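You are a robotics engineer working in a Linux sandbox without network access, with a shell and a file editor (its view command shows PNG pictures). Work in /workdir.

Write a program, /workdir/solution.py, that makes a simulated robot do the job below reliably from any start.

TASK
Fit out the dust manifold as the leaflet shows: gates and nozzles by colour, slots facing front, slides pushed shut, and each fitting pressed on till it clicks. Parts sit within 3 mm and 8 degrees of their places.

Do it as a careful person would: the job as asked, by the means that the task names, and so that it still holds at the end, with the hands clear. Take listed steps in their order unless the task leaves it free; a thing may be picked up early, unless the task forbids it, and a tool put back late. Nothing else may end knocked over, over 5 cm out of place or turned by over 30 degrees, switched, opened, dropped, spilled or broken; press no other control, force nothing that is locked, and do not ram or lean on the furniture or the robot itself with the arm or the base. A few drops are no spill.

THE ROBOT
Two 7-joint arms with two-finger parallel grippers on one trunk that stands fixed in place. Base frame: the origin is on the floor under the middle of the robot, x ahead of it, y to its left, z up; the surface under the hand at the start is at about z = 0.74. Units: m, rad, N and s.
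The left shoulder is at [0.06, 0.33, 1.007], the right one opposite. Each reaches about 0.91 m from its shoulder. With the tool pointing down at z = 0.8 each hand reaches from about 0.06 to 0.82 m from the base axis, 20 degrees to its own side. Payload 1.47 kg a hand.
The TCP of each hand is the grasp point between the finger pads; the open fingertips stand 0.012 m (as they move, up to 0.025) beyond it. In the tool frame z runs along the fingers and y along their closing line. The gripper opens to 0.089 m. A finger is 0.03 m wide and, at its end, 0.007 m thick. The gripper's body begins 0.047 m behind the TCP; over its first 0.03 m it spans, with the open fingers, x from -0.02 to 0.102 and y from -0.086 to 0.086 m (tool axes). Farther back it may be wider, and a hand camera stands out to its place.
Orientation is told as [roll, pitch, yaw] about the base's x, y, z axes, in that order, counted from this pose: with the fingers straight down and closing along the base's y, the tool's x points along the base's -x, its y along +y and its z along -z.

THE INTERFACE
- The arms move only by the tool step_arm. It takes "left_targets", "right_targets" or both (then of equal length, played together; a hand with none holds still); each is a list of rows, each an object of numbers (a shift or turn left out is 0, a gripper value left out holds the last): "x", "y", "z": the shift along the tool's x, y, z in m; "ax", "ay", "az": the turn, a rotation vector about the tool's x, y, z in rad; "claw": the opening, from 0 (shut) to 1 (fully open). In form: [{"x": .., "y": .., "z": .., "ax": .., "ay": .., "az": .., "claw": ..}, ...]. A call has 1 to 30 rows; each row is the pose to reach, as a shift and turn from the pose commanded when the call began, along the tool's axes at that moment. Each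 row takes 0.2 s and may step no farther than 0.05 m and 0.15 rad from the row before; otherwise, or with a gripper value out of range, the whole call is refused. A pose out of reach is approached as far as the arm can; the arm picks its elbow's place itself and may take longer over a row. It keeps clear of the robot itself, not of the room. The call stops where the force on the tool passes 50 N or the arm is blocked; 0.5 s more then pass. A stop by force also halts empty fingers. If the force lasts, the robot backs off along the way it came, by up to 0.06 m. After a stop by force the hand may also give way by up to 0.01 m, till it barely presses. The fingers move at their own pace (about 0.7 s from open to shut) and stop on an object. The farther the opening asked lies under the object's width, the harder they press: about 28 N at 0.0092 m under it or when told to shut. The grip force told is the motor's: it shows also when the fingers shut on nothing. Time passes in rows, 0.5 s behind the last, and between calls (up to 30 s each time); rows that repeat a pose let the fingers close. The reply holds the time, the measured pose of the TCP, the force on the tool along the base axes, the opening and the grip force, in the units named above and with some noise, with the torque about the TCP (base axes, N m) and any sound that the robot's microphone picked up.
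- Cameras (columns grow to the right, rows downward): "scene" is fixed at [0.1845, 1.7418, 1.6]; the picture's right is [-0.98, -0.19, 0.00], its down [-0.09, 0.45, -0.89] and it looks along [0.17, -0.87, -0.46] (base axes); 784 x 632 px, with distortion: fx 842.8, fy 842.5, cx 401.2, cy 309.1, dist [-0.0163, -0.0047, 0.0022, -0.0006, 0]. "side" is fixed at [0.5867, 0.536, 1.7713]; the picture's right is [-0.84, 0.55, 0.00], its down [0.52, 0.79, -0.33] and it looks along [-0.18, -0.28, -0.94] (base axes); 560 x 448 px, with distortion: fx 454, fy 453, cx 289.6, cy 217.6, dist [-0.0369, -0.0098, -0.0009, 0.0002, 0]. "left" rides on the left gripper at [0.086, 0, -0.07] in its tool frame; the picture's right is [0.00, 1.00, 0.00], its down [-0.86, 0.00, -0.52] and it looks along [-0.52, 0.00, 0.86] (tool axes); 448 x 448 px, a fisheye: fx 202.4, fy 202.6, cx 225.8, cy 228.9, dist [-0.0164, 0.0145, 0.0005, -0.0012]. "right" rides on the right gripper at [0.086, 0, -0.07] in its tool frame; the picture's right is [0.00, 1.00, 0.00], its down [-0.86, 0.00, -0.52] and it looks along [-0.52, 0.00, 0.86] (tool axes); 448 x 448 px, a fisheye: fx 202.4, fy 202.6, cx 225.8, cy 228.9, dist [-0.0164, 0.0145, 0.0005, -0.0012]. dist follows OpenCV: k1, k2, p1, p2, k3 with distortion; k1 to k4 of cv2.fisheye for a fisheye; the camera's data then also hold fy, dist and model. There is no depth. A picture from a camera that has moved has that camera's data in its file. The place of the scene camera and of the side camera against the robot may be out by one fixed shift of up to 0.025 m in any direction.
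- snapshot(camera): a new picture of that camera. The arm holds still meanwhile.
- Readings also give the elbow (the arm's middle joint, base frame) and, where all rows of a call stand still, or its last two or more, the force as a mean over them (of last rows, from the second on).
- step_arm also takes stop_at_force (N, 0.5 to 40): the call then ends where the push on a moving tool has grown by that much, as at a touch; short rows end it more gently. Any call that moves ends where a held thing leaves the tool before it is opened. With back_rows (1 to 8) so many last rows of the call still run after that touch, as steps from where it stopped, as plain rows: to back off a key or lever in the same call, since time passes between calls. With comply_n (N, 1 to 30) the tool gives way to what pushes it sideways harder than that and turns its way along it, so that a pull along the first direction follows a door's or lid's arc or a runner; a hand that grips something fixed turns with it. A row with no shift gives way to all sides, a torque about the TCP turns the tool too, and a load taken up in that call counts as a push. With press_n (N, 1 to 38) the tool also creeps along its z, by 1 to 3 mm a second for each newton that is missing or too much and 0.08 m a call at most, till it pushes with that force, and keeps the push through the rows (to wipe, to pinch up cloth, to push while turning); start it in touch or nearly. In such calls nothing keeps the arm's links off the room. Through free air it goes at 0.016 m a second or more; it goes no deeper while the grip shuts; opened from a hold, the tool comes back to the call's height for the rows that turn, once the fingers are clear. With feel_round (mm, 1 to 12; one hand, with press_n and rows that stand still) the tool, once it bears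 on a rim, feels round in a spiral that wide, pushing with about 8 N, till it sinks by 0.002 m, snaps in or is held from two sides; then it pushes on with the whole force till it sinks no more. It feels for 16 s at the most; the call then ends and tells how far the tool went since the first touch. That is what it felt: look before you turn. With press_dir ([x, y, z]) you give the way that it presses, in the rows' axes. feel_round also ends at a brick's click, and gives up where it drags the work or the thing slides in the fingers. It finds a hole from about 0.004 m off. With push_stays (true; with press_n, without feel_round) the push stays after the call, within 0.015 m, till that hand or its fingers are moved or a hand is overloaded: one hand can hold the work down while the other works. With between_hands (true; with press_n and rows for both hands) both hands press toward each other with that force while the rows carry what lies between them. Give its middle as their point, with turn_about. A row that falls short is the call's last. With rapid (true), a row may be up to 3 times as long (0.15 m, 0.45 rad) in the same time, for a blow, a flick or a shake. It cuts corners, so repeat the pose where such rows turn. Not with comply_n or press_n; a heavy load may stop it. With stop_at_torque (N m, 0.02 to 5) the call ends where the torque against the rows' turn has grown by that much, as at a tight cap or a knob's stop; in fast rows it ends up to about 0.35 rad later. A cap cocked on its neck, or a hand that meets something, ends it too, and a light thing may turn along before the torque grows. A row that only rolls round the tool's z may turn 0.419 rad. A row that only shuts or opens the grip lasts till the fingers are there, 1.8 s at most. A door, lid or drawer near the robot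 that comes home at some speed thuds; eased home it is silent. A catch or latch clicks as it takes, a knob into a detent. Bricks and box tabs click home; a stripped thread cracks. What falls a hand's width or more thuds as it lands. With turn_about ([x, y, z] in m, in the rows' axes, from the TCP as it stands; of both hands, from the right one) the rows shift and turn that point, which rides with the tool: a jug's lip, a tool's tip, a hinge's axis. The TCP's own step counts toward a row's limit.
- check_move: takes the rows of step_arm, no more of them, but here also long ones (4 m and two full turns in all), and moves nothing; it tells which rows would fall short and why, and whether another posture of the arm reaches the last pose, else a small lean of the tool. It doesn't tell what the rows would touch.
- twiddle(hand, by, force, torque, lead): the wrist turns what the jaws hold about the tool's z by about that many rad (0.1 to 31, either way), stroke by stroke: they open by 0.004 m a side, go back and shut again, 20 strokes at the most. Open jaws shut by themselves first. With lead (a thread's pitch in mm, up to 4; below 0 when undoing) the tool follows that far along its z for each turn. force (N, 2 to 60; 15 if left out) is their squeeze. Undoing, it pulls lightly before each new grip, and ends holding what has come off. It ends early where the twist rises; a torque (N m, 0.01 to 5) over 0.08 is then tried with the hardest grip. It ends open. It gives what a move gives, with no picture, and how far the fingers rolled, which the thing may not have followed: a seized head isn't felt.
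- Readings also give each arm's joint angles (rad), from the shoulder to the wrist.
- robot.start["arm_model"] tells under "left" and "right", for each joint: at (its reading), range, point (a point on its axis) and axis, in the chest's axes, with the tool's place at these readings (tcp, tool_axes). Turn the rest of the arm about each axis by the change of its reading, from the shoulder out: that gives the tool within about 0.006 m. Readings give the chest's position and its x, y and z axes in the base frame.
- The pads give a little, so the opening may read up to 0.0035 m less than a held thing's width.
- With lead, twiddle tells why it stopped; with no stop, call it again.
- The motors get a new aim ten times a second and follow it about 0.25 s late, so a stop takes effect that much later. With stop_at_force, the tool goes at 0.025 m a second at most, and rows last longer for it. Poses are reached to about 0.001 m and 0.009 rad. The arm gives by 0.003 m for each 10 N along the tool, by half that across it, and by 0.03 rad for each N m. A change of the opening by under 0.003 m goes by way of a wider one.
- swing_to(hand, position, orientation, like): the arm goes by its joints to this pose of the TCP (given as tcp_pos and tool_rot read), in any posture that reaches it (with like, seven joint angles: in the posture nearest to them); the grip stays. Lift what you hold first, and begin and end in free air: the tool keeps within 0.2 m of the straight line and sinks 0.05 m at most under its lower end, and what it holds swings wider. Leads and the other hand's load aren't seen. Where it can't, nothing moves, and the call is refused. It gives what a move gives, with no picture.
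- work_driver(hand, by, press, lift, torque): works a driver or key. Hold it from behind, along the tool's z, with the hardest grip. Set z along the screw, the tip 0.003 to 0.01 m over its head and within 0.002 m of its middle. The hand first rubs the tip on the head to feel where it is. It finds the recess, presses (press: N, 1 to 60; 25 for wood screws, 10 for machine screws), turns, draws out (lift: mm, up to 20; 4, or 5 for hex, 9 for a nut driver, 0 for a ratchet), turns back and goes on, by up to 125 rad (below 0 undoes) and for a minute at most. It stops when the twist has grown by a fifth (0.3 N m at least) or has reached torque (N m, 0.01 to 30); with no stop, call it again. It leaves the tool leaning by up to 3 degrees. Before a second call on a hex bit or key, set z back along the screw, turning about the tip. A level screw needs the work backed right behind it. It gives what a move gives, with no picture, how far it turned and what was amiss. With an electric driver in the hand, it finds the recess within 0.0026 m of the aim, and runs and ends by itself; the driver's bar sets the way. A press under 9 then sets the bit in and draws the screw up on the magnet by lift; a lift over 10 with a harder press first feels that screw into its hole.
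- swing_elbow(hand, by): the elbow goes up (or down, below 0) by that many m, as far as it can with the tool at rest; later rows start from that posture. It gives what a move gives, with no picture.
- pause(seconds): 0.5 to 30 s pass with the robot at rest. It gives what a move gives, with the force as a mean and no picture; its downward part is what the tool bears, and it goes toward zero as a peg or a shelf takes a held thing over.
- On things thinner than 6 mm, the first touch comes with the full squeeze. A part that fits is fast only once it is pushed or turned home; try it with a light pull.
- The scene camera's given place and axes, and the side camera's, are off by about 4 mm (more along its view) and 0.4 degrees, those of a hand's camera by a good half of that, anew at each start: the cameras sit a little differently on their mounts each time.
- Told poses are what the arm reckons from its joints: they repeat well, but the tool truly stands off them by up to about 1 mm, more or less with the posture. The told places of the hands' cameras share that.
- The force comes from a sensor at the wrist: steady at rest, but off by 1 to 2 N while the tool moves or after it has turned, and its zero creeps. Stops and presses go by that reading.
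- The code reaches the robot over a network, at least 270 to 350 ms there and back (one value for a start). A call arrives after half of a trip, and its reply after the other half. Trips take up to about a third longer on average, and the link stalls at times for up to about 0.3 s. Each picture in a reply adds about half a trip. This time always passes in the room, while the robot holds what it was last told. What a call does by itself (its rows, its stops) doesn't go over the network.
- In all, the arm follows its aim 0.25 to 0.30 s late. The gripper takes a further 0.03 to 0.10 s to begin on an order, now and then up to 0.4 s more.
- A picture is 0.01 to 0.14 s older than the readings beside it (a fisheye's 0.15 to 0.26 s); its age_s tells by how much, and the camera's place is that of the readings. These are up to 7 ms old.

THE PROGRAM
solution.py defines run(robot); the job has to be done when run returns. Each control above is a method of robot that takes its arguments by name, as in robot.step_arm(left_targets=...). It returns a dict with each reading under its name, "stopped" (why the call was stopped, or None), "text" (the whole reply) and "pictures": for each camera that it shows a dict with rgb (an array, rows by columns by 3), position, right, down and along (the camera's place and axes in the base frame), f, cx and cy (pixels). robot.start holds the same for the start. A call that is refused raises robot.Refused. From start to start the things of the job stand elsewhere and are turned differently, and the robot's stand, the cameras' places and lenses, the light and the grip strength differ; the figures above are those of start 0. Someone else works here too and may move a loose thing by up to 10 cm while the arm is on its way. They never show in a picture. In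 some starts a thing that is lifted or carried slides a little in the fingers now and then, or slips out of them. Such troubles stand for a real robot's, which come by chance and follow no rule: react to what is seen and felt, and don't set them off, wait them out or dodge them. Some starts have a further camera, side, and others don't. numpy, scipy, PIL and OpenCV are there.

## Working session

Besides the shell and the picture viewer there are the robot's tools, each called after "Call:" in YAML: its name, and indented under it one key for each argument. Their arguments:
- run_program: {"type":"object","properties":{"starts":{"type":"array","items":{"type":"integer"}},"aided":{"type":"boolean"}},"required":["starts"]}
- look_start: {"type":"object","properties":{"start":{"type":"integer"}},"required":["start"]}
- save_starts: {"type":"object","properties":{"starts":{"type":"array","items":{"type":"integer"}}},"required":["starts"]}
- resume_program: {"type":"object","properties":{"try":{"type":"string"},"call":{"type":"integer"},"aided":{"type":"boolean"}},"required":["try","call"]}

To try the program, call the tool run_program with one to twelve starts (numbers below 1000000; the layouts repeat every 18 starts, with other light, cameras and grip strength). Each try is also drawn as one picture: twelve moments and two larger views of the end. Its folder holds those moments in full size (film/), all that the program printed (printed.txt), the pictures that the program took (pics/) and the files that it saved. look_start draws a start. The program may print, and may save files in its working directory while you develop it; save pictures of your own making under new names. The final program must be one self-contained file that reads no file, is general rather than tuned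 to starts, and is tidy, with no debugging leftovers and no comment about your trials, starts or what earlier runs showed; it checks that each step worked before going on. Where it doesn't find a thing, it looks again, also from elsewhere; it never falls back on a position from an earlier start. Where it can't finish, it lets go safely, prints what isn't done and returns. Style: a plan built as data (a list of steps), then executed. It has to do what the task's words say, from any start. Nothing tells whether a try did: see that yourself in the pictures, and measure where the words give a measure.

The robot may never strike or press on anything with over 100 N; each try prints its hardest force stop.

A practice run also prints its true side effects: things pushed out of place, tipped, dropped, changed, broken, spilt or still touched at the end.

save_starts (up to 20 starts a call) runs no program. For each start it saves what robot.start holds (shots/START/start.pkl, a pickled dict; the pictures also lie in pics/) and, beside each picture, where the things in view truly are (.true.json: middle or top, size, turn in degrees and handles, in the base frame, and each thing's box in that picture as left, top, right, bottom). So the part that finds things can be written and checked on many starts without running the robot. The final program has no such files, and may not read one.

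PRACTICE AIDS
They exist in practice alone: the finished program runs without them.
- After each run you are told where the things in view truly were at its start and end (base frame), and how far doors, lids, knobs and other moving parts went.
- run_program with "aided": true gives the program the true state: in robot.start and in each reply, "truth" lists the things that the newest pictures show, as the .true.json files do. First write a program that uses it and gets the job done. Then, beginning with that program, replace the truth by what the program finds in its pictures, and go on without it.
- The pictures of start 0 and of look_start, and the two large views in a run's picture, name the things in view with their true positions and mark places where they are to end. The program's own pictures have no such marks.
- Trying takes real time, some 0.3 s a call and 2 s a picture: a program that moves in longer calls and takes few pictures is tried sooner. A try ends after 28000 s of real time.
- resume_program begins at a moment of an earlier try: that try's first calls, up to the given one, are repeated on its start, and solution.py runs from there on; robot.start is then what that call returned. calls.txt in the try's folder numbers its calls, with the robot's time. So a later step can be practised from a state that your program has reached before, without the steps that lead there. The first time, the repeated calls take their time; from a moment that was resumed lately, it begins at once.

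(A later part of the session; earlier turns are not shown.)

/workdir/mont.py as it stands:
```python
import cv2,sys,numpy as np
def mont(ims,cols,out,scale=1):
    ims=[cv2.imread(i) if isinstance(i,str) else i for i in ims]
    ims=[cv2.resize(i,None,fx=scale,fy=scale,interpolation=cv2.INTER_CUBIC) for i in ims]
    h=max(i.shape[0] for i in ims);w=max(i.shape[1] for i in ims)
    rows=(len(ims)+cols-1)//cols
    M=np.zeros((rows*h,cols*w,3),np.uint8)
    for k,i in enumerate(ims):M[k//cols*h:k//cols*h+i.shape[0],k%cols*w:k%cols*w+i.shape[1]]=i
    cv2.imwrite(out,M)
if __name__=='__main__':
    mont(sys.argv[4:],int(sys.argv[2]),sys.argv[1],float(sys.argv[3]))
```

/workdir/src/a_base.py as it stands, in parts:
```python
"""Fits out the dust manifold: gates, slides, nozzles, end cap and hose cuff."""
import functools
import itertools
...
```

```bash
cd /workdir && cat src/e2_world.py src/f_arm.py
```

```text
# ---------------------------------------------------------------- the bench as it is known

CRADLE = 6 * MM              # how much higher an end piece lies on its rest
ON_TABLE = play((5, 5, 0), (0, 0, 10))


def sweep(views, probes, lo, hi):
    """The pose on the table (x, y and yaw from lo to hi) that best puts points on their materials."""
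    random = np.random.default_rng(0)
    tries = random.uniform(lo, hi, (12000, 3))
    for spread in (0.02, 0.01, 0.005, 0.002, 0):
        turns = Rotation.from_rotvec(tries[:, 2:] * Z).as_matrix()
        score = 0
        for material, points in probes:
            points = points @ turns.transpose(0, 2, 1) + (tries * (1, 1, 0) + BENCH * Z)[:, None]
            hits, count = 0, 0.4 * points.shape[1]
            for view in views:
                pixels = view.project(points)
                free = lookup(view.free, pixels)
                hits, count = hits + (free & (lookup(view.labels, pixels) == material)).sum(1), count + free.sum(1)
            score = score + hits / count / len(probes)
        best = tries[np.argsort(-score)[:30]]
        tries = np.repeat(best, 50, 0) + random.normal(size=(1500, 3)) * (spread, spread, 4 * spread)
    return pose((*best[0, :2], BENCH), best[0, 2] * Z), score.max()


class World:
    def __init__(self):
        self.manifold, self.leaflet = Body(manifold_shape()), Body(leaflet_shape())
        self.parts = make_parts(self.manifold)
        self.surveyed = None         # the manifold's pose by all survey pictures
        self.places = []             # where parts have been seen to lie

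    def bodies(self, but=(), missing=False):
        """All that has been found; on request also missing parts, where they last were."""
        parts = self.parts.values()
        bodies = [self.manifold, self.leaflet, *(p for p in parts if p.known or (missing and not p.handled)),
                  *(p.rest for p in parts if p.rest)]
        return [body for body in bodies if body not in but and body.found]

    def obstacles(self, but=()):
        return np.vstack([np.zeros((0, 3)), *(apply(b.T, b.shape.cloud) for b in self.bodies(but, missing=True))])

    def free_places(self, part):
        """A few places on the table with room to put a part down."""
        places = np.array([(a + b) / 2 for a, b in itertools.combinations_with_replacement(self.places, 2)])
        room = cKDTree(self.obstacles([part])[:, :2]).query(places)[0]
        order = np.argsort(0.15 * norm(places - np.mean(self.places, 0), axis=1) - np.minimum(room, 0.1))
        return places[order[:3]]

    # ---- fixed things

    def find_manifold(self, views):
        shape = self.manifold.shape
        top = (shape.normals[:, 2] > 0.6) & (shape.centres[:, 2] > PIPE * MM)
        green, white = (shape.centres[top & (shape.paint == c)] for c in (GREEN, WHITE))
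        probes = [(GREEN, green[::7]), (GREEN, green[3::7]), (WHITE, white[::23]),
                  (TABLE, grid(-0.06, np.linspace(-0.17, 0.17, 8), 0))]
        body = Body(shape, sweep(views, probes, (0.3, -0.5, -0.6), (0.95, 0.5, 0.6))[0])
        quality = refine(views, [body], play((8, 8, 0), (0, 0, 4)), radii=(6, 4, 3, 2))
        log("manifold", body.place * 1e3, heading(body.T[:, 0]) / DEG, quality)
        if quality > 0.42:
            self.surveyed = self.manifold.T = body.T

    def find_leaflet(self, views):
        y, up = np.linspace(-0.2, 0.2, 11), np.array([0.008, 0.05, 0.1])[:, None]
        sheet = grid(0.51 * up, y, up).reshape(-1, 3)
        beside = grid(0.51 * up, np.array([-0.24, -0.22, 0.22, 0.24]), up).reshape(-1, 3)
        x, middle = self.manifold.place[:2]
        T, score = sweep(views, [(WHITE, sheet), (TABLE, np.r_[beside, grid(-0.008, y, 0)])],
                         (x + 0.03, middle - 0.35, -0.5), (x + 0.3, middle + 0.35, 0.5))
        if score > 0.4:
            self.leaflet.T = T
            refine(views, [self.leaflet], play((15, 15, 0), (0, 0, 5)), [self.manifold], (8, 5, 3))
        log("leaflet", apply(self.leaflet.T, 0.0965 * X) * 1e3, heading(self.leaflet.T[:, 0]) / DEG, score)

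    def sight_manifold(self, view):
        """Shifts the manifold, with all that is on it, to where this view has it: arms err a little."""
        group = [self.manifold, *(part for part in self.parts.values() if part.fitted)]
        back = self.surveyed @ inv(self.manifold.T)
        for body in group:
            body.T = back @ body.T
        refine([view], group, play((0.8, 0.8, 0.4), (0.05, 0.05, 0.15)), self.bodies(group), (4, 2, 2))
        log(" manifold off", between(self.surveyed, self.manifold.T)[0] * 1e3)

    # ---- loose parts

    def observe(self, view, focus=None, held=None):
        """Checks the loose parts against a view, and looks in it for those that are missing."""
        loose = [part for part in self.parts.values() if not part.fitted and part is not held]
        for part in loose:
            if part.known:
                self.track(view, part, part is focus)
        missing = [part for part in loose if not part.known]
        while missing:
            finds = sorted(((*self.spot(view, part), part) for part in missing), key=lambda find: -find[0])
            missing, claimed = [], []
            for score, T, cradled, part in finds:
                if score < 0.68:
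                    break
                if any(norm(T[:3, 3] - place) < 0.04 for place in claimed):
                    missing.append(part)
                    continue
                log("found", part.name, score, T[:3, 3] * 1e3, T[2, :3], cradled)
                claimed.append(T[:3, 3])
                self.accept(view, part, T, cradled)
                if not part.handled:
                    self.places.append(part.place[:2])

    def accept(self, view, part, T, cradled):
        T = min((T @ twin for twin in part.twins), key=lambda option: norm(between(part.T, option)[1]))
        shift, turn = between(part.T, T)
        if norm(shift) > 0.008 or norm(turn) > 0.25:
            part.votes[:] = 0
        part.T, part.known, part.cradled, part.range = T, True, cradled, norm(T[:3, 3] - view.eye)
        if cradled:
            part.rest.T = part.rest_under(T)
        part.vote(view, self.bodies([part]))

    def judge(self, view, part, T, freedom, cradled=False, radii=(6, 4, 2, 2)):
        """Fits a part to a view from the pose T on; returns how well it then fits, and the pose."""
        group = [Body(part.shape, T)] + ([Body(part.rest.shape, part.rest_under(T))] if cradled else [])
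        others = self.bodies([part, part.rest] if cradled else [part])
        quality = refine([view], group, freedom, others, radii)
        return (quality + agreement(view, group, others)[0]) / 2, group[0].T

    def track(self, view, part, closely):
        sight = part.place - view.eye
        if norm(sight) > 0.45 or unit(sight)[2] > -0.5:
            return
        group = [part, part.rest] if part.cradled else [part]
        score, seen = agreement(view, group, self.bodies(group))
        if seen < (0.2 if closely else 0.8):
            return
        unsure = len(part.likely_twins) > 1 and norm(sight) < 0.3
        if score < 0.5:
            part.known = False
        elif closely or unsure or norm(sight) < 0.8 * part.range:
            score, T = self.judge(view, part, part.T, ON_TABLE, part.cradled, (5, 3, 2))
            if closely:
                log(" see", part.name, score, between(part.T, T)[0] * 1e3, between(part.T, T)[1][2] / DEG)
            part.known = score > 0.72
            if part.known:
                self.accept(view, part, T, part.cradled)
        if not part.known:
            log("lost", part.name, score)

    def spot(self, view, part):
        """The score and pose of the part's best match, and whether it then lies on its rest."""
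        guesses = self.guesses(view, part)
        if part.found and agreement(view, [part], self.bodies([part]))[0] > 0.5:
            guesses.append((part.T, part.cradled))
        finds = [(0, part.T, False)]
        for T, cradled in guesses:
            score, T = self.judge(view, part, T, ON_TABLE, cradled)
            usual = cradled if part.rest else T[2, 2] > 0.99
            finds.append((score - (0 if usual else 0.03 if part.handled else 0.1), T, cradled))
        return max(finds, key=lambda find: find[0])

    def guesses(self, view, part):
        """The few poses in which the part's silhouette best covers a patch of its colours."""
        colours = part.colours + [WOOD] * (WHITE in part.colours or bool(part.rest))
        drawing = Drawing(view, self.bodies([part, part.rest]))
        face = drawing.face(view.pixels)
        paint, taken = drawing.paint[face], (drawing.owner[face] >= 0) | ~view.free
        hidden = ~view.free | (drawing.covers(self.leaflet, view.pixels) if self.leaflet.found else False)
        explained = cv2.dilate(np.uint8(taken & (ALIKE[paint, view.labels] > 0.3)), disc(2)) > 0
        labels = np.where(hidden | explained, TABLE, view.labels)
        patches = np.uint8(np.isin(labels, colours))
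        open_ground = np.float32(~(taken | explained) | (patches > 0))
        _, _, stats, middles = cv2.connectedComponentsWithStats(cv2.morphologyEx(patches, cv2.MORPH_OPEN, disc(2)))
        found = []
        for (left, top, width, height, area), middle in zip(stats[1:], middles[1:]):
            sight = view.on_level(middle, BENCH + 0.02) - view.eye
            scale = view.focal[0] / norm(sight)
            if norm(sight) > 0.5 or unit(sight)[2] > -0.55 or not 6e-4 < area / scale ** 2 < 14e-3:
                continue
            half = int(0.06 * scale)
            window = grid(np.arange(left - half, left + width + half),
                          np.arange(top - half, top + height + half)[:, None], 0)[..., :2]
            seen, ground, patch = (lookup(image, window) for image in (labels, open_ground, np.float32(patches)))
            for T, cradled in self.lying_poses(part):
                T = moved(T, view.on_level(middle, T[2, 3]) - T[:3, 3])
                template = self.silhouette(view, part, T, cradled, half)
                mask = np.float32(template > 0)
                hits = sum(cv2.matchTemplate(ALIKE[c][seen] * ground, np.float32(template == c), cv2.TM_CCORR)
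                           for c in np.unique(template)[1:])
                size = (cv2.matchTemplate(0.5 + 0.5 * ground, mask, cv2.TM_CCORR)
                        + cv2.matchTemplate(patch, cv2.dilate(mask, disc(half // 5)) - mask, cv2.TM_CCORR))
                _, score, _, (u, v) = cv2.minMaxLoc(hits / size)
                place = view.on_level(np.array([left + u, top + v]), T[2, 3])
                found.append((score, moved(T, place - T[:3, 3]), cradled))
        found.sort(key=lambda guess: -guess[0])
        chosen = []
        for score, T, cradled in found:
            if score > max(0.6, found[0][0] - 0.12) and len(chosen) < 5 and not any(
                    cradled == c and norm(T - other) < 0.6 and norm((T - other)[:, 3]) < 0.02 for other, c in chosen):
                chosen.append((T, cradled))
        return chosen

    @staticmethod
    def lying_poses(part):
        for lie in part.lies:
            T = part.lying(lie)
            upright = abs(T[2, 2]) > 0.99
            period = 15 if upright and len(part.spins) > 1 else 360 // len(part.twins) if lie is part.lies[0] else 360
            for yaw in range(0, period, 15):
                yield moved(T, turn=yaw * DEG * Z), False
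                if part.rest and not upright:
                    yield moved(T, CRADLE * Z, yaw * DEG * Z), True

    @staticmethod
    def silhouette(view, part, T, cradled, half):
        bodies = [Body(part.sketch, T)]
        if cradled:
            bodies.append(Body(rest_shape(fine=False), part.rest_under(T)))
        corners, depth, paint = map(np.concatenate, zip(*(body.faces(view) for body in bodies)))
        return fill(np.zeros((2 * half + 1,) * 2, np.uint8), corners - view.project(T[:3, 3]) + half,
                    depth, paint.clip(0, VAGUE))


# ---------------------------------------------------------------- arms

OPEN = 0.0889
REACH = 0.649                # from the shoulder to the wrist
HAND = 0.247                 # from the wrist to the TCP
MID_TWIST = 2.5              # the twist in the middle of the last joint's range
POSTURE = [0.6, -0.3, -0.8, 2.0, -0.3, 1.2, -1.0]


class Setback(Exception):
    """Something did not go as meant; the step has to be tried anew."""


class Arm:
    def __init__(self, robot, side):
        self.robot, self.side, self.sign = robot, side, 1 if side == "left" else -1
        start, picture = robot.start, robot.start["pictures"][side]
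        self.shoulder = np.add(start["chest position"], start["arm_model"][side]["point"][0])
        self.load = None             # the part held
        self.grip = np.eye(4)        # its pose in the tool's frame
        self.read(start)
        self.aim, self.arrivals = self.T, 1
        camera = pose(picture["position"], Rotation.from_matrix(
            np.transpose([picture["right"], picture["down"], picture["along"]])).as_rotvec())
        self.mount = inv(self.T) @ camera
        self.parking = self.join(np.r_[self.shoulder + (0.24, 0.25 * self.sign, 0.045), 0, 0, 0, 1.2])

    def read(self, reply):
        self.T = tool_pose(reply, self.side)
        self.gap = reply[self.side + "_finger_gap"]
        self.stopped = reply["stopped"]
        self.heard = str(reply.get("heard") or "")
        self.clicked = "snap" in self.heard or "click" in self.heard
        if self.load:
            self.load.T = self.T @ self.grip

    # A tool pose is handled as place, lean and twist. The twist counts from the
    # direction of the arm, so ways between poses never cross the wrist's stop.

    def bearing(self, place, axis):
        return heading((place - HAND * axis - self.shoulder).T)

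    def split(self, T):
        place, axis = T[..., :3, 3], T[..., :3, 2]
        lean = unit(np.cross(axis, Z)) * np.arccos(np.clip(-axis[..., 2:], -1, 1))
        yaw = heading(Rotation.from_rotvec(-lean).apply(-T[..., :3, 0]).T)
        twist = MID_TWIST + wrap(self.sign * (yaw - self.bearing(place, axis)) - MID_TWIST)
        return np.concatenate([place, lean, twist[..., None]], -1)

    def join(self, values):
        leaning = pose(values[:3], values[3:6])
        yaw = self.bearing(values[:3], -leaning[:3, 2]) + self.sign * values[6]
        return leaning @ rot(yaw * Z) @ DOWN

    def way(self, start, end, stride=0.04, turn=0.13):
        """Poses that lead from start to end."""
        a, b = self.split(start), self.split(end)
        step = b - a
        yaw = self.sign * step[6] + self.bearing(b[:3], end[:3, 2]) - self.bearing(a[:3], start[:3, 2])
        for n in itertools.count(1 + int(max(norm(step[:3]) / stride, abs(yaw) / turn))):
            poses = [self.join(a + step * i / n) for i in range(n + 1)]
            if all(norm(between(A, B)[1]) <= turn for A, B in zip(poses, poses[1:])):
                return poses[1:]

    def spare(self, poses):
        """How much farther the arm could stretch at each pose."""
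        axis, out = poses[..., :3, 2], backed(poses, HAND)[..., :3, 3] - self.shoulder
        level = unit(out * (1, 1, 0))
        crank = unit(level - axis * (level * axis).sum(-1, keepdims=True))
        return REACH - norm(out - 0.076 * crank, axis=-1)

    def strain(self, poses):
        """How awkward each pose is for the arm, coming from where it is; infinite out of reach."""
        values, spare = self.split(poses), self.spare(poses)
        near = np.maximum(0.30 - norm((backed(poses, HAND)[..., :3, 3] - self.shoulder)[..., :2], axis=-1), 0)
        twist, lean = abs(values[..., 6] - MID_TWIST), norm(values[..., 3:6], axis=-1)
        cost = (2 * lean ** 2 + (np.maximum(0.05 - spare, 0) / 0.03) ** 2 + (near / 0.08) ** 2
                + (np.maximum(twist - 2.4, 0) / 0.3) ** 2 + 0.05 * abs(values[..., 6] - self.split(self.aim)[6]))
        return np.where((spare < 0.008) | (twist > 2.9) | (lean > 1.1) | (near > 0.15), np.inf, cost)

    def within_reach(self, T):
        """The pose, leaned away from the shoulder as far as that is needed."""
        axis = unit(np.cross(T[:3, 3] - self.shoulder, Z))
        poses = np.array([moved(T, turn=lean * axis) for lean in np.arange(0, 0.8, 0.05)])
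        return poses[np.minimum(self.spare(poses), 0.025).argmax()]

    def targets(self, poses, gap=None):
        rows = []
        for T in poses:
            step = inv(self.aim) @ T
            values = [*step[:3, 3], *Rotation.from_matrix(step[:3, :3]).as_rotvec()]
            rows.append(dict(zip(("x", "y", "z", "ax", "ay", "az"), map(float, values))))
            if gap is not None:
                rows[-1]["claw"] = float(min(gap / OPEN, 1))
        return {self.side + "_targets": rows}

    def can_follow(self, stations):
        poses = [self.aim]
        for T in stations:
            poses += self.way(poses[-1], T, 0.4, 1.2)
        return "fall short" not in str(self.robot.check_move(**self.targets(poses[1:31])))

    def send(self, poses, gap=None, along=None, **options):
        """One call of step_arm. A move by feel ends somewhere on its line along."""
        self.read(self.robot.step_arm(**self.targets(poses, gap), **options))
        shift, turn = between(poses[-1], self.T)
        # Rows count from the commanded pose, which is not told. The arm comes to
        # rest around it, so it is estimated as a running mean over the arrivals.
        if along is not None:
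            self.aim, self.arrivals = moved(poses[-1], along * (shift @ along)), 1
            shift, turn = between(self.aim, self.T)
        if "measured one" in str(self.stopped) or norm(shift) > 0.005 or norm(turn) > 0.05:
            self.aim, self.arrivals = self.T, 1
        elif along is None:
            self.arrivals = min(self.arrivals + 1, 6)
            self.aim = moved(poses[-1], shift / self.arrivals, turn / self.arrivals)
        if self.load and self.gap < self.load.width - 0.005:
            part, self.load = self.load, None
            part.known = False
            raise Setback(f"the {part.name} left the fingers")

    def go(self, *stations, gap=None, stride=0.04):
        poses = [self.aim]
        for T in stations:
            poses += self.way(poses[-1], T, stride) + [T]
        for i in range(1, len(poses), 30):
            chunk = poses[i:i + 30]
            self.send(chunk, gap)
            shift, turn = between(chunk[-1], self.T)
            if self.stopped or norm(shift) > 0.005 or norm(turn) > 0.05:
                raise Setback(f"the {self.side} arm did not get there: {self.stopped or 'it fell short'}")

    def feel(self, direction, distance, force, stride=0.002):
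        """Goes straight on till a touch; tells whether there was one."""
        n = int(np.clip(np.ceil(distance / stride), 1, 30))
        poses = [moved(self.aim, direction * distance * (i + 1) / n) for i in range(n)]
        self.send(poses, along=direction, stop_at_force=force)
        return bool(self.stopped)

    def press(self, direction, force, **options):
        self.send([self.aim] * 6, along=direction, press_n=force,
                  press_dir=(direction @ self.aim[:3, :3]).tolist(), **options)

    def set_gap(self, gap):
        self.send([self.aim], gap, along=np.zeros(3))

    def swing(self, T):
        angles = Rotation.from_matrix((T @ DOWN)[:3, :3]).as_euler("xyz")
        self.read(self.robot.swing_to(hand=self.side, position=T[:3, 3].tolist(),
                                      orientation=angles.tolist(), like=POSTURE))
        self.aim, self.arrivals = self.T, 1

    def view(self):
        picture = self.robot.snapshot(camera=self.side)["pictures"][self.side]
        return View(picture, self.T @ self.mount, Body(hand_shape(self.gap), self.T))
```

```bash
cd /workdir && cat src/g_job.py src/h_plan.py
```

```text
# ---------------------------------------------------------------- moving and looking

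HOVER = 0.075                # how far back from a grasp the hand looks at it
SLACK = 0.012                # how much wider than a part the fingers open round it
SURVEY = [(0.55, -0.15), (0.55, 0.4), (0.62, 0.12), (0.66, 0.55), (0.66, -0.3),
          (0.42, 0.62), (0.4, 0.25), (0.4, -0.1), (0.45, -0.42)]


class Worker:
    """Two arms, of which one works while the other is parked."""

    def __init__(self, robot):
        self.robot, self.world = robot, World()
        self.arms = [Arm(robot, "right"), Arm(robot, "left")]
        self.arm = None

    def park(self):
        if self.arm:
            arm, twist = self.arm, self.arm.split(self.arm.aim)[6]
            place = arm.shoulder + 0.38 * unit((arm.aim[:3, 3] - arm.shoulder) * (1, 1, 0))
            self.travel(arm, arm.join(np.r_[place[:2], BENCH + 0.29, 0, 0, 0, np.clip(twist, 0.3, 4.5)]))
            arm.swing(arm.parking)
            self.arm = None

    def travel(self, arm, goal, gap=None):
        """Takes the hand to a pose, over all that is in the way."""
        if arm is not self.arm:
            self.park()
            self.arm = arm
        points, boxes = self.world.obstacles([arm.load]), hand_boxes(round(max(arm.gap, gap or 0), 3))
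        if arm.load:
            held = apply(arm.grip, arm.load.shape.cloud)
            boxes = np.concatenate([boxes, [[held.min(0), held.max(0)]]])
        for height in np.arange(0.075, 0.32, 0.02):
            up, over = (arm.within_reach(moved(T, rise * Z)) if (rise := height - headroom(T, boxes)) > 0 else T
                        for T in (arm.aim, goal))
            way = [up, *arm.way(up, over, 0.025, 0.25)]
            if all(headroom(T, boxes) > 0.06 and clearance(points, T, boxes) > 0.012 for T in way):
                arm.go(*(T for T in (up, over) if T is not arm.aim and T is not goal), goal, gap=gap)
                return
        raise Setback("there is no clear way")

    def take_stand(self, options, gap=OPEN, room=0.015):
        """Takes an empty hand to the easiest of some poses, each given with an arm and a cost."""
        points = self.world.obstacles()
        options = [(arm, T, cost + arm.strain(T) + 0.4 * (arm is not self.arm)) for arm, T, cost in options]
        for arm, T, cost in sorted(options, key=lambda option: option[2]):
            if cost < np.inf and clearance(points, T, hand_boxes(gap)) > room and arm.can_follow([T]):
                self.travel(arm, T, gap)
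                return T
        raise Setback("no hand can get there")

    def look_at(self, point, heights, out=0.0, cost=lambda eye: 0, arms=None):
        """A view of a point on the table from a hand above it, moved out toward its camera's side."""
        point, options = np.r_[point[:2], BENCH], []
        for arm, height, twist, lean in itertools.product(arms or self.arms, heights, np.arange(-0.1, 5.2, 0.25),
                                                          (0, 0.2, 0.4, 0.6)):
            turn = lean * unit(np.cross(point - arm.shoulder, Z))
            T = arm.join(np.r_[point, turn, twist]) @ pose((out, 0, -height))
            if headroom(T, hand_boxes(OPEN)) > 0.07:
                options.append((arm, T, cost((T @ arm.mount)[:3, 3])))
        self.take_stand(options)
        return self.arm.view()

    def calibrate(self, views, with_manifold):
        """Finds how each camera sits on its mount, from where it sees the fingers and the manifold."""
        manifold, start = self.world.manifold, self.world.manifold.T
        fingers = {view: Body(hand_shape(OPEN, BLACK, 0), view.hand.T) for _, view in views}
        bare = {view: View(view.picture, view.T, fingers[view]) for _, view in views}
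        mounts = [arm.mount for arm in self.arms]

        def arrange(x):
            for arm, mount, (shift, turn) in zip(self.arms, mounts, x[:12].reshape(2, 2, 3)):
                arm.mount = pose(3 * MM * shift, 0.3 * DEG * turn) @ mount
            manifold.T = moved(start, 3 * MM * x[12:15] * (1, 1, 0), DEG * x[14] * Z)
            for (arm, view), error in zip(views, x[15:].reshape(-1, 3)):
                bare[view].T = view.hand.T @ arm.mount
                view.T = moved(bare[view].T, 0.4 * MM * error)

        sights = [(bare[view], [fingers[view]]) for _, view in views]
        sights += [(view, [manifold]) for _, view in views if with_manifold]
        quality = adjust(sights, 15 + 3 * len(views), arrange, radii=(4, 2, 2) if with_manifold else (12, 8, 5, 3, 2))
        self.world.surveyed = manifold.T
        log("mounts", *[np.r_[between(m, a.mount)[0] * 1e3, between(m, a.mount)[1] / DEG] for a, m in zip(self.arms, mounts)], manifold.place * 1e3, quality)
        if quality < 0.45:
            raise Setback("the hand cameras could not be calibrated")

    def survey(self):
        world, views = self.world, []
        self.park()
        for arm in self.arms[::-1]:
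            arm.swing(arm.parking)
        for k, point in enumerate(SURVEY):
            view = self.look_at(point, [0.26], arms=self.arms[k:k + 1])
            views.append((self.arm, view))
            if k > 0:
                self.calibrate(views, with_manifold=False)
                world.find_manifold([view for _, view in views])
            if world.manifold.found:
                break
        else:
            raise Setback("the manifold is not in sight")
        world.find_leaflet([view for _, view in views])
        for arm in self.arms[::-1]:
            for side in (-X, unit(X + arm.sign * Y)):
                point = apply(world.manifold.T, 0.05 * arm.sign * Y)
                views.append((arm, self.look_at(point, [0.16, 0.2], 0, lambda eye: -10 * (eye - point) @ side, [arm])))
        self.calibrate(views, with_manifold=True)
        world.find_leaflet([view for _, view in views])
        for _, view in views:
            world.observe(view)

    def find(self, part):
        """Looks until it is known where a part lies and which way round."""
        points = sorted(SURVEY, key=lambda point: norm(point - part.place[:2]))
        searches = [(point, [0.24]) for point in points]
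        if part.found:
            searches = [(part.place, [0.21]), *searches[:2], (part.place, [0.14, 0.2]), *searches[2:]]
        for point, heights in searches:
            if not part.known:
                self.world.observe(self.look_at(point, heights))
        eyes = []

        def cost(eye):
            gain = sum(part.clarity(apply(inv(part.T @ twin), eye) / MM) for twin in part.likely_twins)
            return sum(2 * (norm(eye - other) < 0.06) for other in eyes) - gain

        while part.known and len(part.likely_twins) > 1 and len(eyes) < 5:
            view = self.look_at(part.place, [0.095, 0.13, 0.2], 0.085, cost)
            eyes.append(view.eye)
            self.world.observe(view, part)
            log(" votes", part.votes)
        if not part.known:
            raise Setback(f"the {part.name} is not in sight")


# ---------------------------------------------------------------- handling

Handling = collections.namedtuple("Handling", "arm grasp width spin goal")


class Handler(Worker):
    def choose(self, part, grasps, starts, goals, goal_costs=0.0, arms=None):
        """The easiest way to hold a part at one of its starts and one of its goals, or None."""
        poses, widths, costs = grasps
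        arms, points = arms or self.arms, self.world.obstacles([part])
        tools = [np.asarray(ends)[None] @ poses[:, None] for ends in (starts, goals)]
        efforts = []
        for tool, extra in zip(tools, (0, goal_costs)):
            flat = tool.reshape(-1, 4, 4)
            low = [headroom(T, hand_boxes(width)) < 2 * MM for T, width in zip(tool, widths)]
            strain = [np.maximum(arm.strain(flat), arm.strain(backed(flat, HOVER))) for arm in arms]
            efforts.append(np.where(low, np.inf, np.reshape(strain, (len(arms), *tool.shape[:2])) + extra))
        costs = costs + np.array([[0.4 * (arm is not self.arm)] for arm in arms])
        least, checked = [effort.min(2) for effort in efforts], set()
        for _ in range(4000):
            total = costs + least[0] + least[1]
            a, g = np.unravel_index(total.argmin(), total.shape)
            if total[a, g] == np.inf:
                break
            picks = [effort[a, g].argmin() for effort in efforts]
            fresh = [end for end in (0, 1) if (end, g, picks[end]) not in checked]
            for end in fresh:
                checked.add((end, g, picks[end]))
                efforts[end][:, g, picks[end]] += self.crowding(points, tools[end][g, picks[end]], widths[g])
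                least[end][:, g] = efforts[end][:, g].min(1)
            if fresh:
                continue
            stations = []
            for end in (0, 1):
                T = tools[end][g, picks[end]]
                stations += [backed(T, HOVER), T, backed(T, HOVER)]
                if not arms[a].can_follow(stations):
                    log(" cannot follow", arms[a].side, end, arms[a].split(T))
                    efforts[end][a][norm(tools[end] - T, axis=(2, 3)) < 0.3] = np.inf
                    least[end] = efforts[end].min(2)
                    break
            else:
                log(" plan", arms[a].side, total[a, g], len(checked), *[arms[a].split(T)[[3, 4, 6]] for T in stations[1::3]], poses[g][:3, 3] * 1e3, widths[g] * 1e3)
                return Handling(arms[a], poses[g], widths[g], inv(part.T) @ starts[picks[0]], goals[picks[1]])
        return None

    @staticmethod
    def crowding(points, T, width):
        """The cost of how near the hand comes to things as it takes or leaves a part."""
        room = 0.03
        for back, gap in ((0, width + SLACK), (0, width), (0.03, width + SLACK), (HOVER, OPEN)):
            room = min(room, clearance(points, backed(T, back), hand_boxes(gap)) + 2 * MM * (gap == width))
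            if room < 3 * MM:
                return np.inf
        return max(1 - room / 0.008, 0) ** 2 * 4

    def table_goals(self, part):
        """Poses to put a part down in, and their costs: the more like its seat the better."""
        goals, costs = [], []
        for place, lie, twin, yaw in itertools.product(self.world.free_places(part), part.lies, part.twins, range(24)):
            goals.append(moved(part.lying(lie), np.r_[place, 0], yaw * 15 * DEG * Z) @ twin)
            tilt = np.arccos(np.clip(goals[-1][2, 2], -1, 1)) - np.arccos(np.clip(part.goal[2, 2], -1, 1))
            costs.append(8 * abs(tilt) - (goals[-1][:3, :3] @ part.way) @ (part.goal[:3, :3] @ part.way)
                         - isinstance(part, Gate) * goals[-1][:3, 0] @ part.goal[:3, 0])
        return np.array(goals), np.array(costs)

    def fetch(self, part):
        """Takes a part so that it can be fitted; returns the spin in which it is to go on its seat."""
        for _ in range(8):
            self.find(part)
            starts, release = part.T @ part.spins, part.goal @ pose(-part.short * part.way)
            direct = self.choose(part, part.grasps, starts, release @ part.spins)
            handling = direct or self.choose(part, part.grasps, starts, *self.table_goals(part))
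            if not handling:
                raise Setback(f"no hand can take the {part.name}")
            if self.pick(part, handling):
                if direct:
                    return inv(release) @ direct.goal
                self.put_down(handling.goal)
        raise Setback(f"the {part.name} could not be taken")

    def pick(self, part, handling):
        """Takes a part, unless it turns out not to lie as planned."""
        arm, grasp, width, spin, _ = handling
        planned = part.T @ spin

        def check():
            """The part's pose by a new picture, if it is much as planned."""
            self.world.observe(arm.view(), part)
            T = part.T @ spin
            if len(part.spins) > 1:
                T = T @ rot(between(T, planned)[1] @ T[:3, 2] * Z)
            shift, turn = between(planned, T)
            return T if part.known and norm(shift) < 0.006 and norm(turn) < 0.15 else None

        self.travel(arm, backed(planned @ grasp, HOVER), OPEN)
        if (planned := check()) is None:
            return False
        tool = planned @ grasp
        arm.go(backed(tool, 0.045), gap=width + SLACK, stride=0.015)
        arm.feel(tool[:3, 2], 0.045, 7, 0.005)
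        if norm(between(arm.T, tool)[0]) > 0.004 or (planned := check()) is None:
            log("pick given up", arm.stopped)
            arm.go(backed(arm.aim, 0.05), stride=0.02)
            return False
        arm.set_gap(0)
        if abs(arm.gap - width + 0.5 * MM) > 2.5 * MM:
            log("gap", arm.gap * 1e3)
            self.let_go(max(width, arm.gap))
            part.known = False
            return False
        # The pads centre the part and square it; it keeps its place and its turn between them.
        shift, turn = between(inv(grasp), inv(arm.T) @ planned)
        arm.grip = moved(inv(grasp), shift * (1, 0, 1), turn * Y)
        arm.load, part.width, part.handled, part.cradled = part, width, True, False
        arm.go(moved(arm.aim, 0.03 * Z), stride=0.015)
        return True

    def let_go(self, width):
        arm = self.arm
        arm.load = None
        arm.set_gap(width + SLACK)
        arm.go(backed(arm.aim, HOVER), stride=0.02)

    def sight_load(self, view):
        """Measures how the part sits in the fingers: it may have slid."""
        arm, part, judge = self.arm, self.arm.load, self.world.judge
        score, T = judge(view, part, part.T, play((0.4, 0.2, 0.4), (0.3, 0.5, 0.3), arm.T), radii=(3, 2))
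        log(" held", score, *(v * k for v, k in zip(between(arm.grip, inv(arm.T) @ T), (1e3, 1 / DEG))))
        freedom, score = play((4, 0.3, 4), (0.5, 8, 0.5), arm.T), score + 0.04
        for drop, turn in itertools.product((0, 0.005, 0.01), (0, -0.2, 0.2)):
            if score < 0.8 or not drop + turn:
                pads = arm.T @ pose(0.01 * Z)
                start = moved(pads @ rot(turn * Y) @ inv(pads) @ part.T, -drop * Z)
                better, slid = judge(view, part, start, freedom)
                log("   slid?", better, *(v * k for v, k in zip(between(arm.grip, inv(arm.T) @ slid), (1e3, 1 / DEG))))
                if better > score:
                    score, T = better, slid
        part.T, arm.grip = T, inv(arm.T) @ T

    def put_down(self, goal=None):
        """Sets the held part on the table, in the given pose or wherever it can be."""
        arm, part = self.arm, self.arm.load
        if goal is None:
            grasps = inv(arm.grip)[None], np.array([part.width]), np.zeros(1)
            handling = self.choose(part, grasps, [arm.parking @ arm.grip], *self.table_goals(part), [arm])
            if not handling:
                raise Setback(f"there is no place for the {part.name}")
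            goal = handling.goal
        self.travel(arm, moved(goal, 0.06 * Z) @ inv(arm.grip))
        self.sight_load(arm.view())
        arm.go(moved(goal, 0.02 * Z) @ inv(arm.grip), stride=0.015)
        arm.feel(-Z, 0.025, 4)
        part.T, part.range = goal, np.inf
        self.let_go(part.width)

    def recover(self):
        """After a setback: empties the hand gently, and lets things come to rest."""
        arm = self.arm
        if not arm:
            return
        with contextlib.suppress(Setback, self.robot.Refused):
            if arm.load:
                self.put_down()
        with contextlib.suppress(Setback, self.robot.Refused):
            if part := arm.load:
                for _ in range(4):
                    if arm.feel(-Z, 0.1, 5, 0.004):
                        break
                part.known = False
                self.let_go(part.width)
        self.robot.pause(seconds=1.5)


# ---------------------------------------------------------------- fitting

class Fitter(Handler):
    def line_up(self, part, spin):
        """Brings the held part before its seat, measures both, and returns the tool's pose at the seat."""
        arm, world = self.arm, self.world
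        stand = moved(part.goal @ spin, world.manifold.T[:3, :3] @ part.standoff) @ inv(arm.grip)
        if norm(between(arm.aim, stand)[0]) < 0.02:
            arm.go(stand)
        else:
            self.travel(arm, stand if arm.spare(stand) > 0.008 else arm.within_reach(stand))
        view = arm.view()
        world.sight_manifold(view)
        self.sight_load(view)
        tool = part.goal @ spin @ inv(arm.grip)
        release = moved(tool, -part.short * part.goal[:3, :3] @ part.way)
        if clearance(world.obstacles([part]), release, hand_boxes(part.width)) < 0.5 * MM:
            raise Setback(f"the {part.name} has slid too far in the fingers")
        return tool

    def press_on(self, name):
        part = self.world.parts[name]
        if not part.fitted:
            spin = self.fetch(part)
            if not any(self.press_home(part, self.line_up(part, spin)) for _ in range(3)):
                raise Setback(f"the {name} did not click")
            part.T, part.fitted = part.goal, True
            self.let_go(part.width)
        self.arm.set_gap(OPEN)
        self.check_seat(self.arm.view(), part)

    def press_home(self, part, tool):
        """Presses the held part on till it clicks; where it does not, draws it off again."""
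        arm, way, run_up = self.arm, part.goal[:3, :3] @ part.way, part.depth + 0.006

        def left():
            return between(arm.T, tool)[0] @ way

        entry = moved(tool, -run_up * way)
        arm.go(moved(entry, max(arm.aim[2, 3] - entry[2, 3], 0) * Z), entry, stride=0.02)
        arm.feel(way, run_up, 7)
        for force in (14, 18, 24):
            log(" left", left() * 1e3, between(arm.T, tool)[0] * 1e3, arm.heard)
            if arm.clicked and left() < part.depth / 2:
                return True
            if left() < part.depth - 0.006:
                arm.press(way, force)
            elif force == 14:
                arm.press(way, force, feel_round=4)
        log(" left", left() * 1e3, arm.heard)
        if left() < part.depth / 2 and (arm.clicked or (left() < 2 * MM and arm.feel(-way, 0.004, 8, 0.001))):
            return True
        arm.go(moved(arm.aim, (left() - run_up) * way), stride=0.005)
        return False

    def slide_in(self, name):
        part = self.world.parts[name]
        if not part.fitted:
            spin = self.fetch(part)
            tries = (0, 0), (0, -1.2), (0, 1.2), (1, 0), (-1, 0), (0, -2.4), (0, 2.4)
            if not any(self.enter_slot(part, moved(self.line_up(part, spin), (0, y * MM, z * MM))) for y, z in tries):
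                raise Setback(f"the {name} did not go into its slot")
            part.T, part.fitted = part.goal @ pose(between(part.goal, part.T)[0] @ part.goal[:3, 0] * X), True
            self.let_go(part.width)
        self.push_shut(part)
        self.check_seat(self.arm.view(), part)

    def enter_slot(self, part, tool):
        """Feeds the held slide into its slot; where it does not go in, draws it back."""
        arm, way, run_up = self.arm, part.goal[:3, 0], part.depth + 0.004

        def left():
            return between(arm.T, tool)[0] @ way

        arm.go(moved(tool, -run_up * way), stride=0.01)
        arm.feel(way, 0.011, 3.5, 0.001)
        log(" enter", between(arm.T, tool)[0] * 1e3, between(arm.T, tool)[1] / DEG, bool(arm.stopped))
        for _ in range(2):
            if part.short + 0.003 < left() < part.depth - 0.004:
                arm.feel(way, left() - part.short, 6)
        if left() < part.short + 0.008:
            return True
        arm.go(moved(arm.aim, (left() - run_up) * way), stride=0.005)
        return False

    def push_shut(self, part):
        """Pushes a slide's tab against its gate with the fingertips."""
        gap, way = 0.016, part.goal[:3, 0]
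        run_up = between(part.T, part.goal)[0] @ way + 0.014
        tab, corner = pose((-29.5 * MM - run_up, 0, -6 * MM)), pose(np.array([15.5, 0, -fingertip(gap)]) * MM)
        poses = [part.goal @ tab @ rot(-lean * Y) @ DOWN @ corner for lean in np.arange(0.1, 0.8, 0.1)]
        self.take_stand([(arm, T, arm.strain(backed(moved(T, run_up * way), 0.05)))
                         for arm in self.arms for T in poses], gap, 0.005)
        arm = self.arm
        start = arm.aim
        for _ in range(3):
            left = run_up - between(start, arm.T)[0] @ way
            if left > 1.5 * MM:
                arm.feel(way, left + 0.003, 6)
        arm.press(way, 7)
        log(" pushed", (run_up - between(start, arm.T)[0] @ way) * 1e3)
        part.T = part.goal
        arm.go(moved(arm.aim, -0.008 * way))
        arm.go(backed(arm.aim, 0.05), gap=OPEN)

    def check_seat(self, view, part):
        """Measures a part that has been put on, and objects if it is not at its seat."""
        part.fitted = False
        self.world.sight_manifold(view)
        freedom = play(0.5 + 3 * abs(part.way), (0.2, 0.2, 3), part.goal)
        score, T = self.world.judge(view, part, part.goal, freedom)
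        shift, turn = between(part.goal, T)
        log("SEATED", part.name, score, shift * 1e3, turn / DEG)
        part.known = part.fitted = score > 0.5
        if not part.fitted:
            raise Setback(f"the {part.name} is not on its seat")
        part.T = moved(part.goal, turn=turn * Z * isinstance(part, Gate))


# ---------------------------------------------------------------- the plan

Step = collections.namedtuple("Step", "text action arguments")
COLOURS = ("red", "yellow", "blue")
ATTEMPTS = 5


def make_plan():
    """The steps in the leaflet's order."""
    plan = [Step("find the manifold and the parts", Fitter.survey, ())]
    plan += [Step(f"press on the {c} gate, slot to the front", Fitter.press_on, (f"{c} gate",)) for c in COLOURS]
    plan += [Step(f"shut the {c} gate with a slide", Fitter.slide_in, (f"{c} gate's slide",)) for c in COLOURS]
    plan += [Step(f"press on the {c} nozzle", Fitter.press_on, (f"{c} nozzle",)) for c in COLOURS]
    plan += [Step(f"press on the {name}", Fitter.press_on, (name,)) for name in ("end cap", "hose cuff")]
    return plan + [Step("take the hands clear", Fitter.park, ())]


def carry_out(fitter, step):
    for _ in range(ATTEMPTS):
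        try:
            step.action(fitter, *step.arguments)
            return True
        except (Setback, fitter.robot.Refused) as trouble:
            print(f"{step.text}: {trouble}")
            fitter.recover()
    return False


def run(robot):
    fitter, plan = Fitter(robot), make_plan()
    for k, step in enumerate(plan):
        if not carry_out(fitter, step):
            print("Not done: " + "; ".join(later.text for later in plan[k:]))
            with contextlib.suppress(Setback, robot.Refused):
                fitter.park()
            return
    print("The manifold is fitted out.")
```

```bash
cd /workdir && cat build.py rec.py lg.py dv.py t8.py
```

```text
import glob,sys,re,ast
s=''.join(open(f).read() for f in sorted(glob.glob('src/*.py')))
if sys.argv[1]=='dev':s+=''.join(open(f).read() for f in sys.argv[2:])+open('rec.py').read()
else:
    s=re.sub(r'\n *if [^\n]*:\n +log\([^\n]*\)(?=\n( *)\S|\n\n)',lambda m:'' if m.group(1) is None or len(m.group(1))<=len(re.match(r'\n( *)',m.group(0)).group(1)) else m.group(0),s)
    s=re.sub(r'\n +log\([^\n]*\)(?=\n)','',s)
ast.parse(s);open('solution.py','w').write(s)
import pickle as _pk, time as _tm, traceback as _tb
class _Rec:
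    def __init__(s,robot):
        s._r=robot;s.start=robot.start;s.Refused=robot.Refused;s.log=[('start',{},s._pack(robot.start))]
    def _pack(s,r):
        if not isinstance(r,dict):return r
        r=dict(r)
        if r.get('pictures'):r['pictures']={c:dict(p,rgb=cv2.imencode('.png',p['rgb'])[1]) for c,p in r['pictures'].items() if c in('left','right')}
        return r
    def __getattr__(s,n):
        def f(**k):
            try:r=getattr(s._r,n)(**k)
            except s.Refused as e:
                s.log.append((n,k,('refused',str(e))));raise
            s.log.append((n,k,s._pack(r)));return r
        return f
_run=run
def run(robot):
    global _REC
    _REC=r=_Rec(robot);t=_tm.process_time()
    try:_run(r)
    except Exception:print(_tb.format_exc()[-600:])
    finally:
        _pk.dump(r.log,open('log.pkl','wb'));print('calls',len(r.log),'pics',sum(l[0]=='snapshot' for l in r.log),'cpu %.0f'%(_tm.process_time()-t))
np.set_printoptions(precision=2,suppress=True,linewidth=200)
_LOG=[];_print=print
def log(*a):
    _LOG.append(f'{len(_REC.log)-1} '+' '.join(f'{x:.2f}' if isinstance(x,(float,np.floating)) else '['+' '.join(f'{v:.2f}'.rstrip('0').rstrip('.') if abs(v)<1 else f'{v:.1f}' for v in x)+']' if isinstance(x,np.ndarray) else str(x) for x in a))
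    open('dev.txt','a').write(_LOG[-1]+'\n')
def print(*a):
    log('PRINT',*a);_print(len(_REC.log)-1,*[str(x)[-330:] for x in a])
import pickle,cv2,sys,glob,numpy as np
def loadlog(run):
    L=pickle.load(open(f'runs/{run}/log.pkl','rb'))
    for n,k,r in L:
        if isinstance(r,dict):
            for p in (r.get('pictures') or {}).values():p['rgb']=cv2.imdecode(p['rgb'],1)
    return L
if __name__=='__main__':
    L=loadlog(sys.argv[1]);a=int(sys.argv[2]);b=int(sys.argv[3])
    f=lambda v,n:' '.join(f'{x:.{n}f}' for x in v)
    for i,(n,k,r) in list(enumerate(L))[a:b]:
        s=k.get('hand') or k.get('camera') or ('left' if 'left_targets' in k else 'right')
        if n in('snapshot','start'):print(i,n,s[0]);continue
        if n=='check_move' or not isinstance(r,dict):print(i,n,s[0],str(r.get('text') if isinstance(r,dict) else r)[:int(sys.argv[4]) if len(sys.argv)>4 else 130]);continue
        print(i,n[:5],s[0],len(k.get(s+'_targets',[])),*[f'{x[:5]}={v}' for x,v in k.items() if np.isscalar(v) and x!='hand'],f"t{r['t']:.0f}|",f(np.array(r[s+'_tcp_pos'])*1000,1),'|',f(r[s+'_tool_rot'],3),'|F',f(r[s+'_contact_force'],0),'|g%.1f'%(r[s+'_finger_gap']*1000),'|q',f(r[s+'_joint angles'],1),r.get('heard') or '',(r['stopped'] or '')[:int(sys.argv[4]) if len(sys.argv)>4 else 30])
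from lg import *
from mont import mont
import glob,time
for f in sorted(glob.glob('src/*.py')):exec(compile(open(f).read(),f,'exec'))
np.set_printoptions(precision=2,suppress=True,linewidth=170)
PAL=np.array([(90,110,140),(0,0,255),(0,220,255),(255,60,0),(0,200,0),(255,255,255),(0,0,0),(255,150,255),(99,99,99)],np.uint8)
RUNS6=[f'006_start{i}' for i in (0,2,3,4,6,8,9,11,12,13,15,17)]
def snaps(L):
    last=L[0][2]
    for i,(n,k,r) in enumerate(L):
        if n=='snapshot':yield i,k['camera'],r['pictures'][k['camera']],last,r.get('truth')
        elif isinstance(r,dict) and 'left_tcp_pos' in r:last=r
def camT(p):
    return pose(p['position'],Rotation.from_matrix(np.array([p['right'],p['down'],p['along']]).T).as_rotvec())
import types
VERB=[0]
def log(*a):
    if VERB[0]:print(*[f'{x:.2f}' if isinstance(x,(float,np.floating)) else x for x in a])
def overlay(v,bodies,crop=None,scale=1):
    d=Drawing(v,bodies);im=(255*(v.rgb/255)**.8).astype(np.uint8)[...,::-1];o0=np.zeros(2)
    if crop is not None:
        c,h=crop;o0=np.round(v.project(c))-h;im=cv2.getRectSubPix(im.copy(),(2*h,2*h),tuple(map(float,o0+h-.5)))
    im=cv2.resize(im,None,fx=scale,fy=scale,interpolation=cv2.INTER_CUBIC)
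    for b in bodies:
        for u in Outline(v,b,d).in_picture()[0]:cv2.circle(im,tuple(np.round((u-o0+.5)*scale-.5).astype(int).tolist()),int(scale>2),(0,255,0),-1)
    return im
def err(part,truth):
    key=part.name.split()[0 if 'slide' in part.name else -1];key={'gate':'blast gate'}.get(key,key)
    ts=[t for t in truth if key in t['name']]
    if not ts:return None
    t=min(ts,key=lambda t:norm(part.place-t['centre']))
    return (part.place-t['centre'])*1e3,wrap(heading(part.T[:,0])-(t['yaw']+90)*DEG)/DEG if len(part.spins)==1 else wrap(heading(part.T[:,2])-(t['yaw']+(70 if 'cap' in key else -104.5))*DEG)/DEG if part.rest else 0
from dv import *
VERB[0]=1
for run in ['006_start4','006_start0']:
    L=loadlog(run);rb=types.SimpleNamespace(start=L[0][2],check_move=lambda **k:'ok');F=Fitter(rb);W=F.world
    O=pickle.load(open(f'v/{run}.pkl','rb'));vs=[o[1] for o in O]
    for v in vs:v.pixels=np.dstack(np.indices(v.rgb.shape[:2])[::-1])
    W.find_manifold(vs[:2]);W.find_leaflet(vs[:2]);t=time.time()
    for v in vs:W.observe(v)
    print('t',time.time()-t)
    for st in make_plan()[1:-1]:
        p=W.parts[st.arguments[0]];t=time.time()
        h=F.choose(p,p.grasps,p.T@p.spins,p.goal@pose(-p.short*p.way)@p.spins)
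        if not h:print('relay');h=F.choose(p,p.grasps,p.T@p.spins,*F.table_goals(p))
        print(p.name,'%.1f'%(time.time()-t),*err(p,O[0][3])[1:],p.votes);p.T=p.goal;p.fitted=True
```

```bash
cd /workdir && sed -i 's/^import functools/import collections\nimport contextlib\nimport functools/' src/a_base.py && sed -i "s/key=part.name.split()\[0 if 'slide' in part.name else -1\]/key=part.name.split()[-1]/" dv.py && time python t8.py 2>&1 | cut -c1-140
```

```text
manifold [739.77  39.2  740.  ] -0.06 0.71
leaflet [985.14 -98.45 740.  ] 10.14 0.64
found blue nozzle 0.97 [ 534.66 -369.88  765.  ] [0. 0. 1.] False
found red gate's slide 0.93 [555.21 -61.81 751.  ] [0. 0. 1.] False
found red nozzle 0.92 [ 616.44 -160.39  769.  ] [0. 0. 1.] False
found yellow nozzle 0.75 [643.57 -75.9  767.  ] [0. 0. 1.] False
found yellow gate's slide 0.89 [562.71 105.48 751.  ] [0. 0. 1.] False
found blue gate's slide 0.76 [658.86  97.96 751.  ] [0. 0. 1.] False
found blue gate 0.88 [531.24 291.28 765.  ] [0. 0. 1.] False
found end cap 0.78 [760.75 367.86 773.  ] [-1. -0.  0.] True
found red gate 0.76 [630.04 234.34 765.  ] [0. 0. 1.] False
found yellow gate 0.72 [600.01 442.79 765.  ] [0. 0. 1.] False
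found hose cuff 0.88 [ 706.65 -273.88  773.  ] [-1.  0.  0.] True
t 13.800649642944336
 plan left 1.10 22 [ 0.07 -0.16  0.64] [-0.   -0.17  0.3 ] [-1.35  0.    7.66] 56.00
red gate 0.6 -0.24382568809490948 [0.97 0.   0.   0.  ]
 plan left 1.67 16 [-0.22 -0.27  2.12] [-0.   -0.35  3.6 ] [-2.66  0.    7.31] 56.00
yellow gate 0.6 -0.716777209240713 [ 0. -2. -1. -1.]
 plan left 2.12 16 [ 0.02 -0.52  0.17] [-0.   -0.52  0.61] [-3.89  0.    6.73] 56.00
blue gate 0.5 -0.4294233779093925 [1. 0. 0. 0.]
 plan right 2.73 2 [-0.46 -0.24  1.85] [-0.   -0.52  0.75] [-28.01   0.    20.38] 44.00
red gate's slide 0.5 0.7241975745125853 [0.]
 plan left 1.17 4 [0.12 0.13 2.85] [-0.   -0.17  0.46] [-30.38   0.    17.85] 44.00
yellow gate's slide 0.5 -0.06592210056158503 [0.]
 plan left 5.97 38 [-0.2  -0.48  3.16] [-0.52  0.    1.94] [-26.5   15.12  24.94] 6.00
blue gate's slide 0.8 -0.6308874885234614 [0.]
 plan left 1.95 150 [-0.01 -0.35  0.77] [ 0.09 -0.34  0.61] [2.96 0.   3.18] 48.00
red nozzle 1.0 0 [0.]
 plan left 1.93 84 [ 0.   -0.35  0.68] [-0.   -0.35  0.45] [3.99 0.   2.36] 48.00
yellow nozzle 0.7 0 [0.]
 plan right 1.91 96 [-0.1  -0.33  0.25] [ 0.09 -0.34  0.14] [-2.96 -0.    7.18] 48.00
blue nozzle 0.7 0 [0.]
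 plan left 1.72 404 [-0.17 -0.05  4.91] [-0.18 -0.26  4.81] [8.01 0.   7.41] 54.00
end cap 1.8 1.2368789983028807 [ 1. -1.]
 plan right 1.25 146 [ 0.   -0.    4.21] [-0.   -0.26  5.01] [-8.13  0.    3.  ] 54.00
hose cuff 1.1 1.0679150301688685 [ 0.2 -1. ]
manifold [589.52 239.39 740.  ] -0.18 0.73
leaflet [791.07 282.32 740.  ] -16.36 0.63
found red nozzle 0.98 [475.99 116.65 769.  ] [0. 0. 1.] False
found red gate's slide 0.96 [368.57 240.44 751.  ] [0. 0. 1.] False
found blue nozzle 0.92 [ 478.21 -114.87  765.  ] [0. 0. 1.] False
found yellow nozzle 0.86 [519.29  36.82 767.  ] [0. 0. 1.] False
found hose cuff 0.84 [612.04 -10.46 773.  ] [-1.  0.  0.] True
found yellow gate's slide 0.88 [472.89 254.7  751.  ] [0. 0. 1.] False
found blue gate's slide 0.96 [404.8 335.  751. ] [0. 0. 1.] False
found blue gate 0.80 [385.96 423.25 765.  ] [0. 0. 1.] False
found red gate 0.75 [514.27 475.92 765.  ] [0. 0. 1.] False
found yellow gate 0.72 [408.11 666.5  765.  ] [0. 0. 1.] False
found end cap 0.71 [555.82 607.21 773.  ] [-1.  0.  0.] True
t 14.13089394569397
 plan left 1.18 52 [ 0.   -0.    1.45] [ 0.   -0.    3.13] [0.   0.   7.77] 56.00
red gate 0.9 -0.29324779029333364 [ 0.   -0.95 -0.78 -0.83]
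 plan left 1.08 24 [ 0.   -0.    0.96] [ 0.   -0.    1.74] [0.   0.   7.39] 58.00
yellow gate 0.7 -0.3356895990390588 [ 0. -1. -1. -1.]
 plan left 0.99 40 [ 0.   -0.    0.34] [ 0.   -0.    0.33] [0.   0.   7.77] 56.00
blue gate 0.8 0.6090282297492111 [1. 0. 0. 0.]
 plan left 0.75 2 [ 0.  -0.   0.7] [ 0.   -0.   -0.01] [-27.5   0.   15.1] 44.00
red gate's slide 0.8 0.09280942656017487 [0.]
 plan left 0.62 2 [ 0.   -0.    0.92] [ 0.   -0.    0.18] [-27.5   0.   15.1] 44.00
yellow gate's slide 0.6 -0.0336263047811407 [0.]
 plan left 0.82 2 [ 0.   -0.    4.63] [ 0.   -0.    0.37] [-27.5   0.   15.1] 44.00
blue gate's slide 0.7 0.4778974070346411 [0.]
 plan left 0.78 36 [ 0.   -0.    0.18] [ 0.   -0.    0.25] [ 0.    0.   -1.92] 48.00
red nozzle 0.7 0 [0.]
 plan left 0.80 36 [ 0.   -0.    0.31] [ 0.   -0.    0.43] [0.   0.   0.08] 48.00
yellow nozzle 0.6 0 [0.]
 plan left 0.83 40 [ 0.   -0.    0.28] [ 0.   -0.    0.33] [0.   0.   2.08] 48.00
blue nozzle 0.5 0 [0.]
 plan left 0.94 94 [-0.   -0.    4.02] [-0.   -0.    4.56] [8.13 0.   6.  ] 54.00
end cap 0.8 0.7558251514665978 [ 1. -1.]
 plan left 0.70 12 [ 0.   -0.    1.63] [0.   0.   2.04] [8.13 0.   3.  ] 54.00
hose cuff 0.9 -1.3727300371003532 [ 1.   -0.04]
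real	0m48.494s
user	0m48.270s
sys	0m0.334s
```

```bash
cd /workdir && python build.py dev
```

```text
(no output)
```

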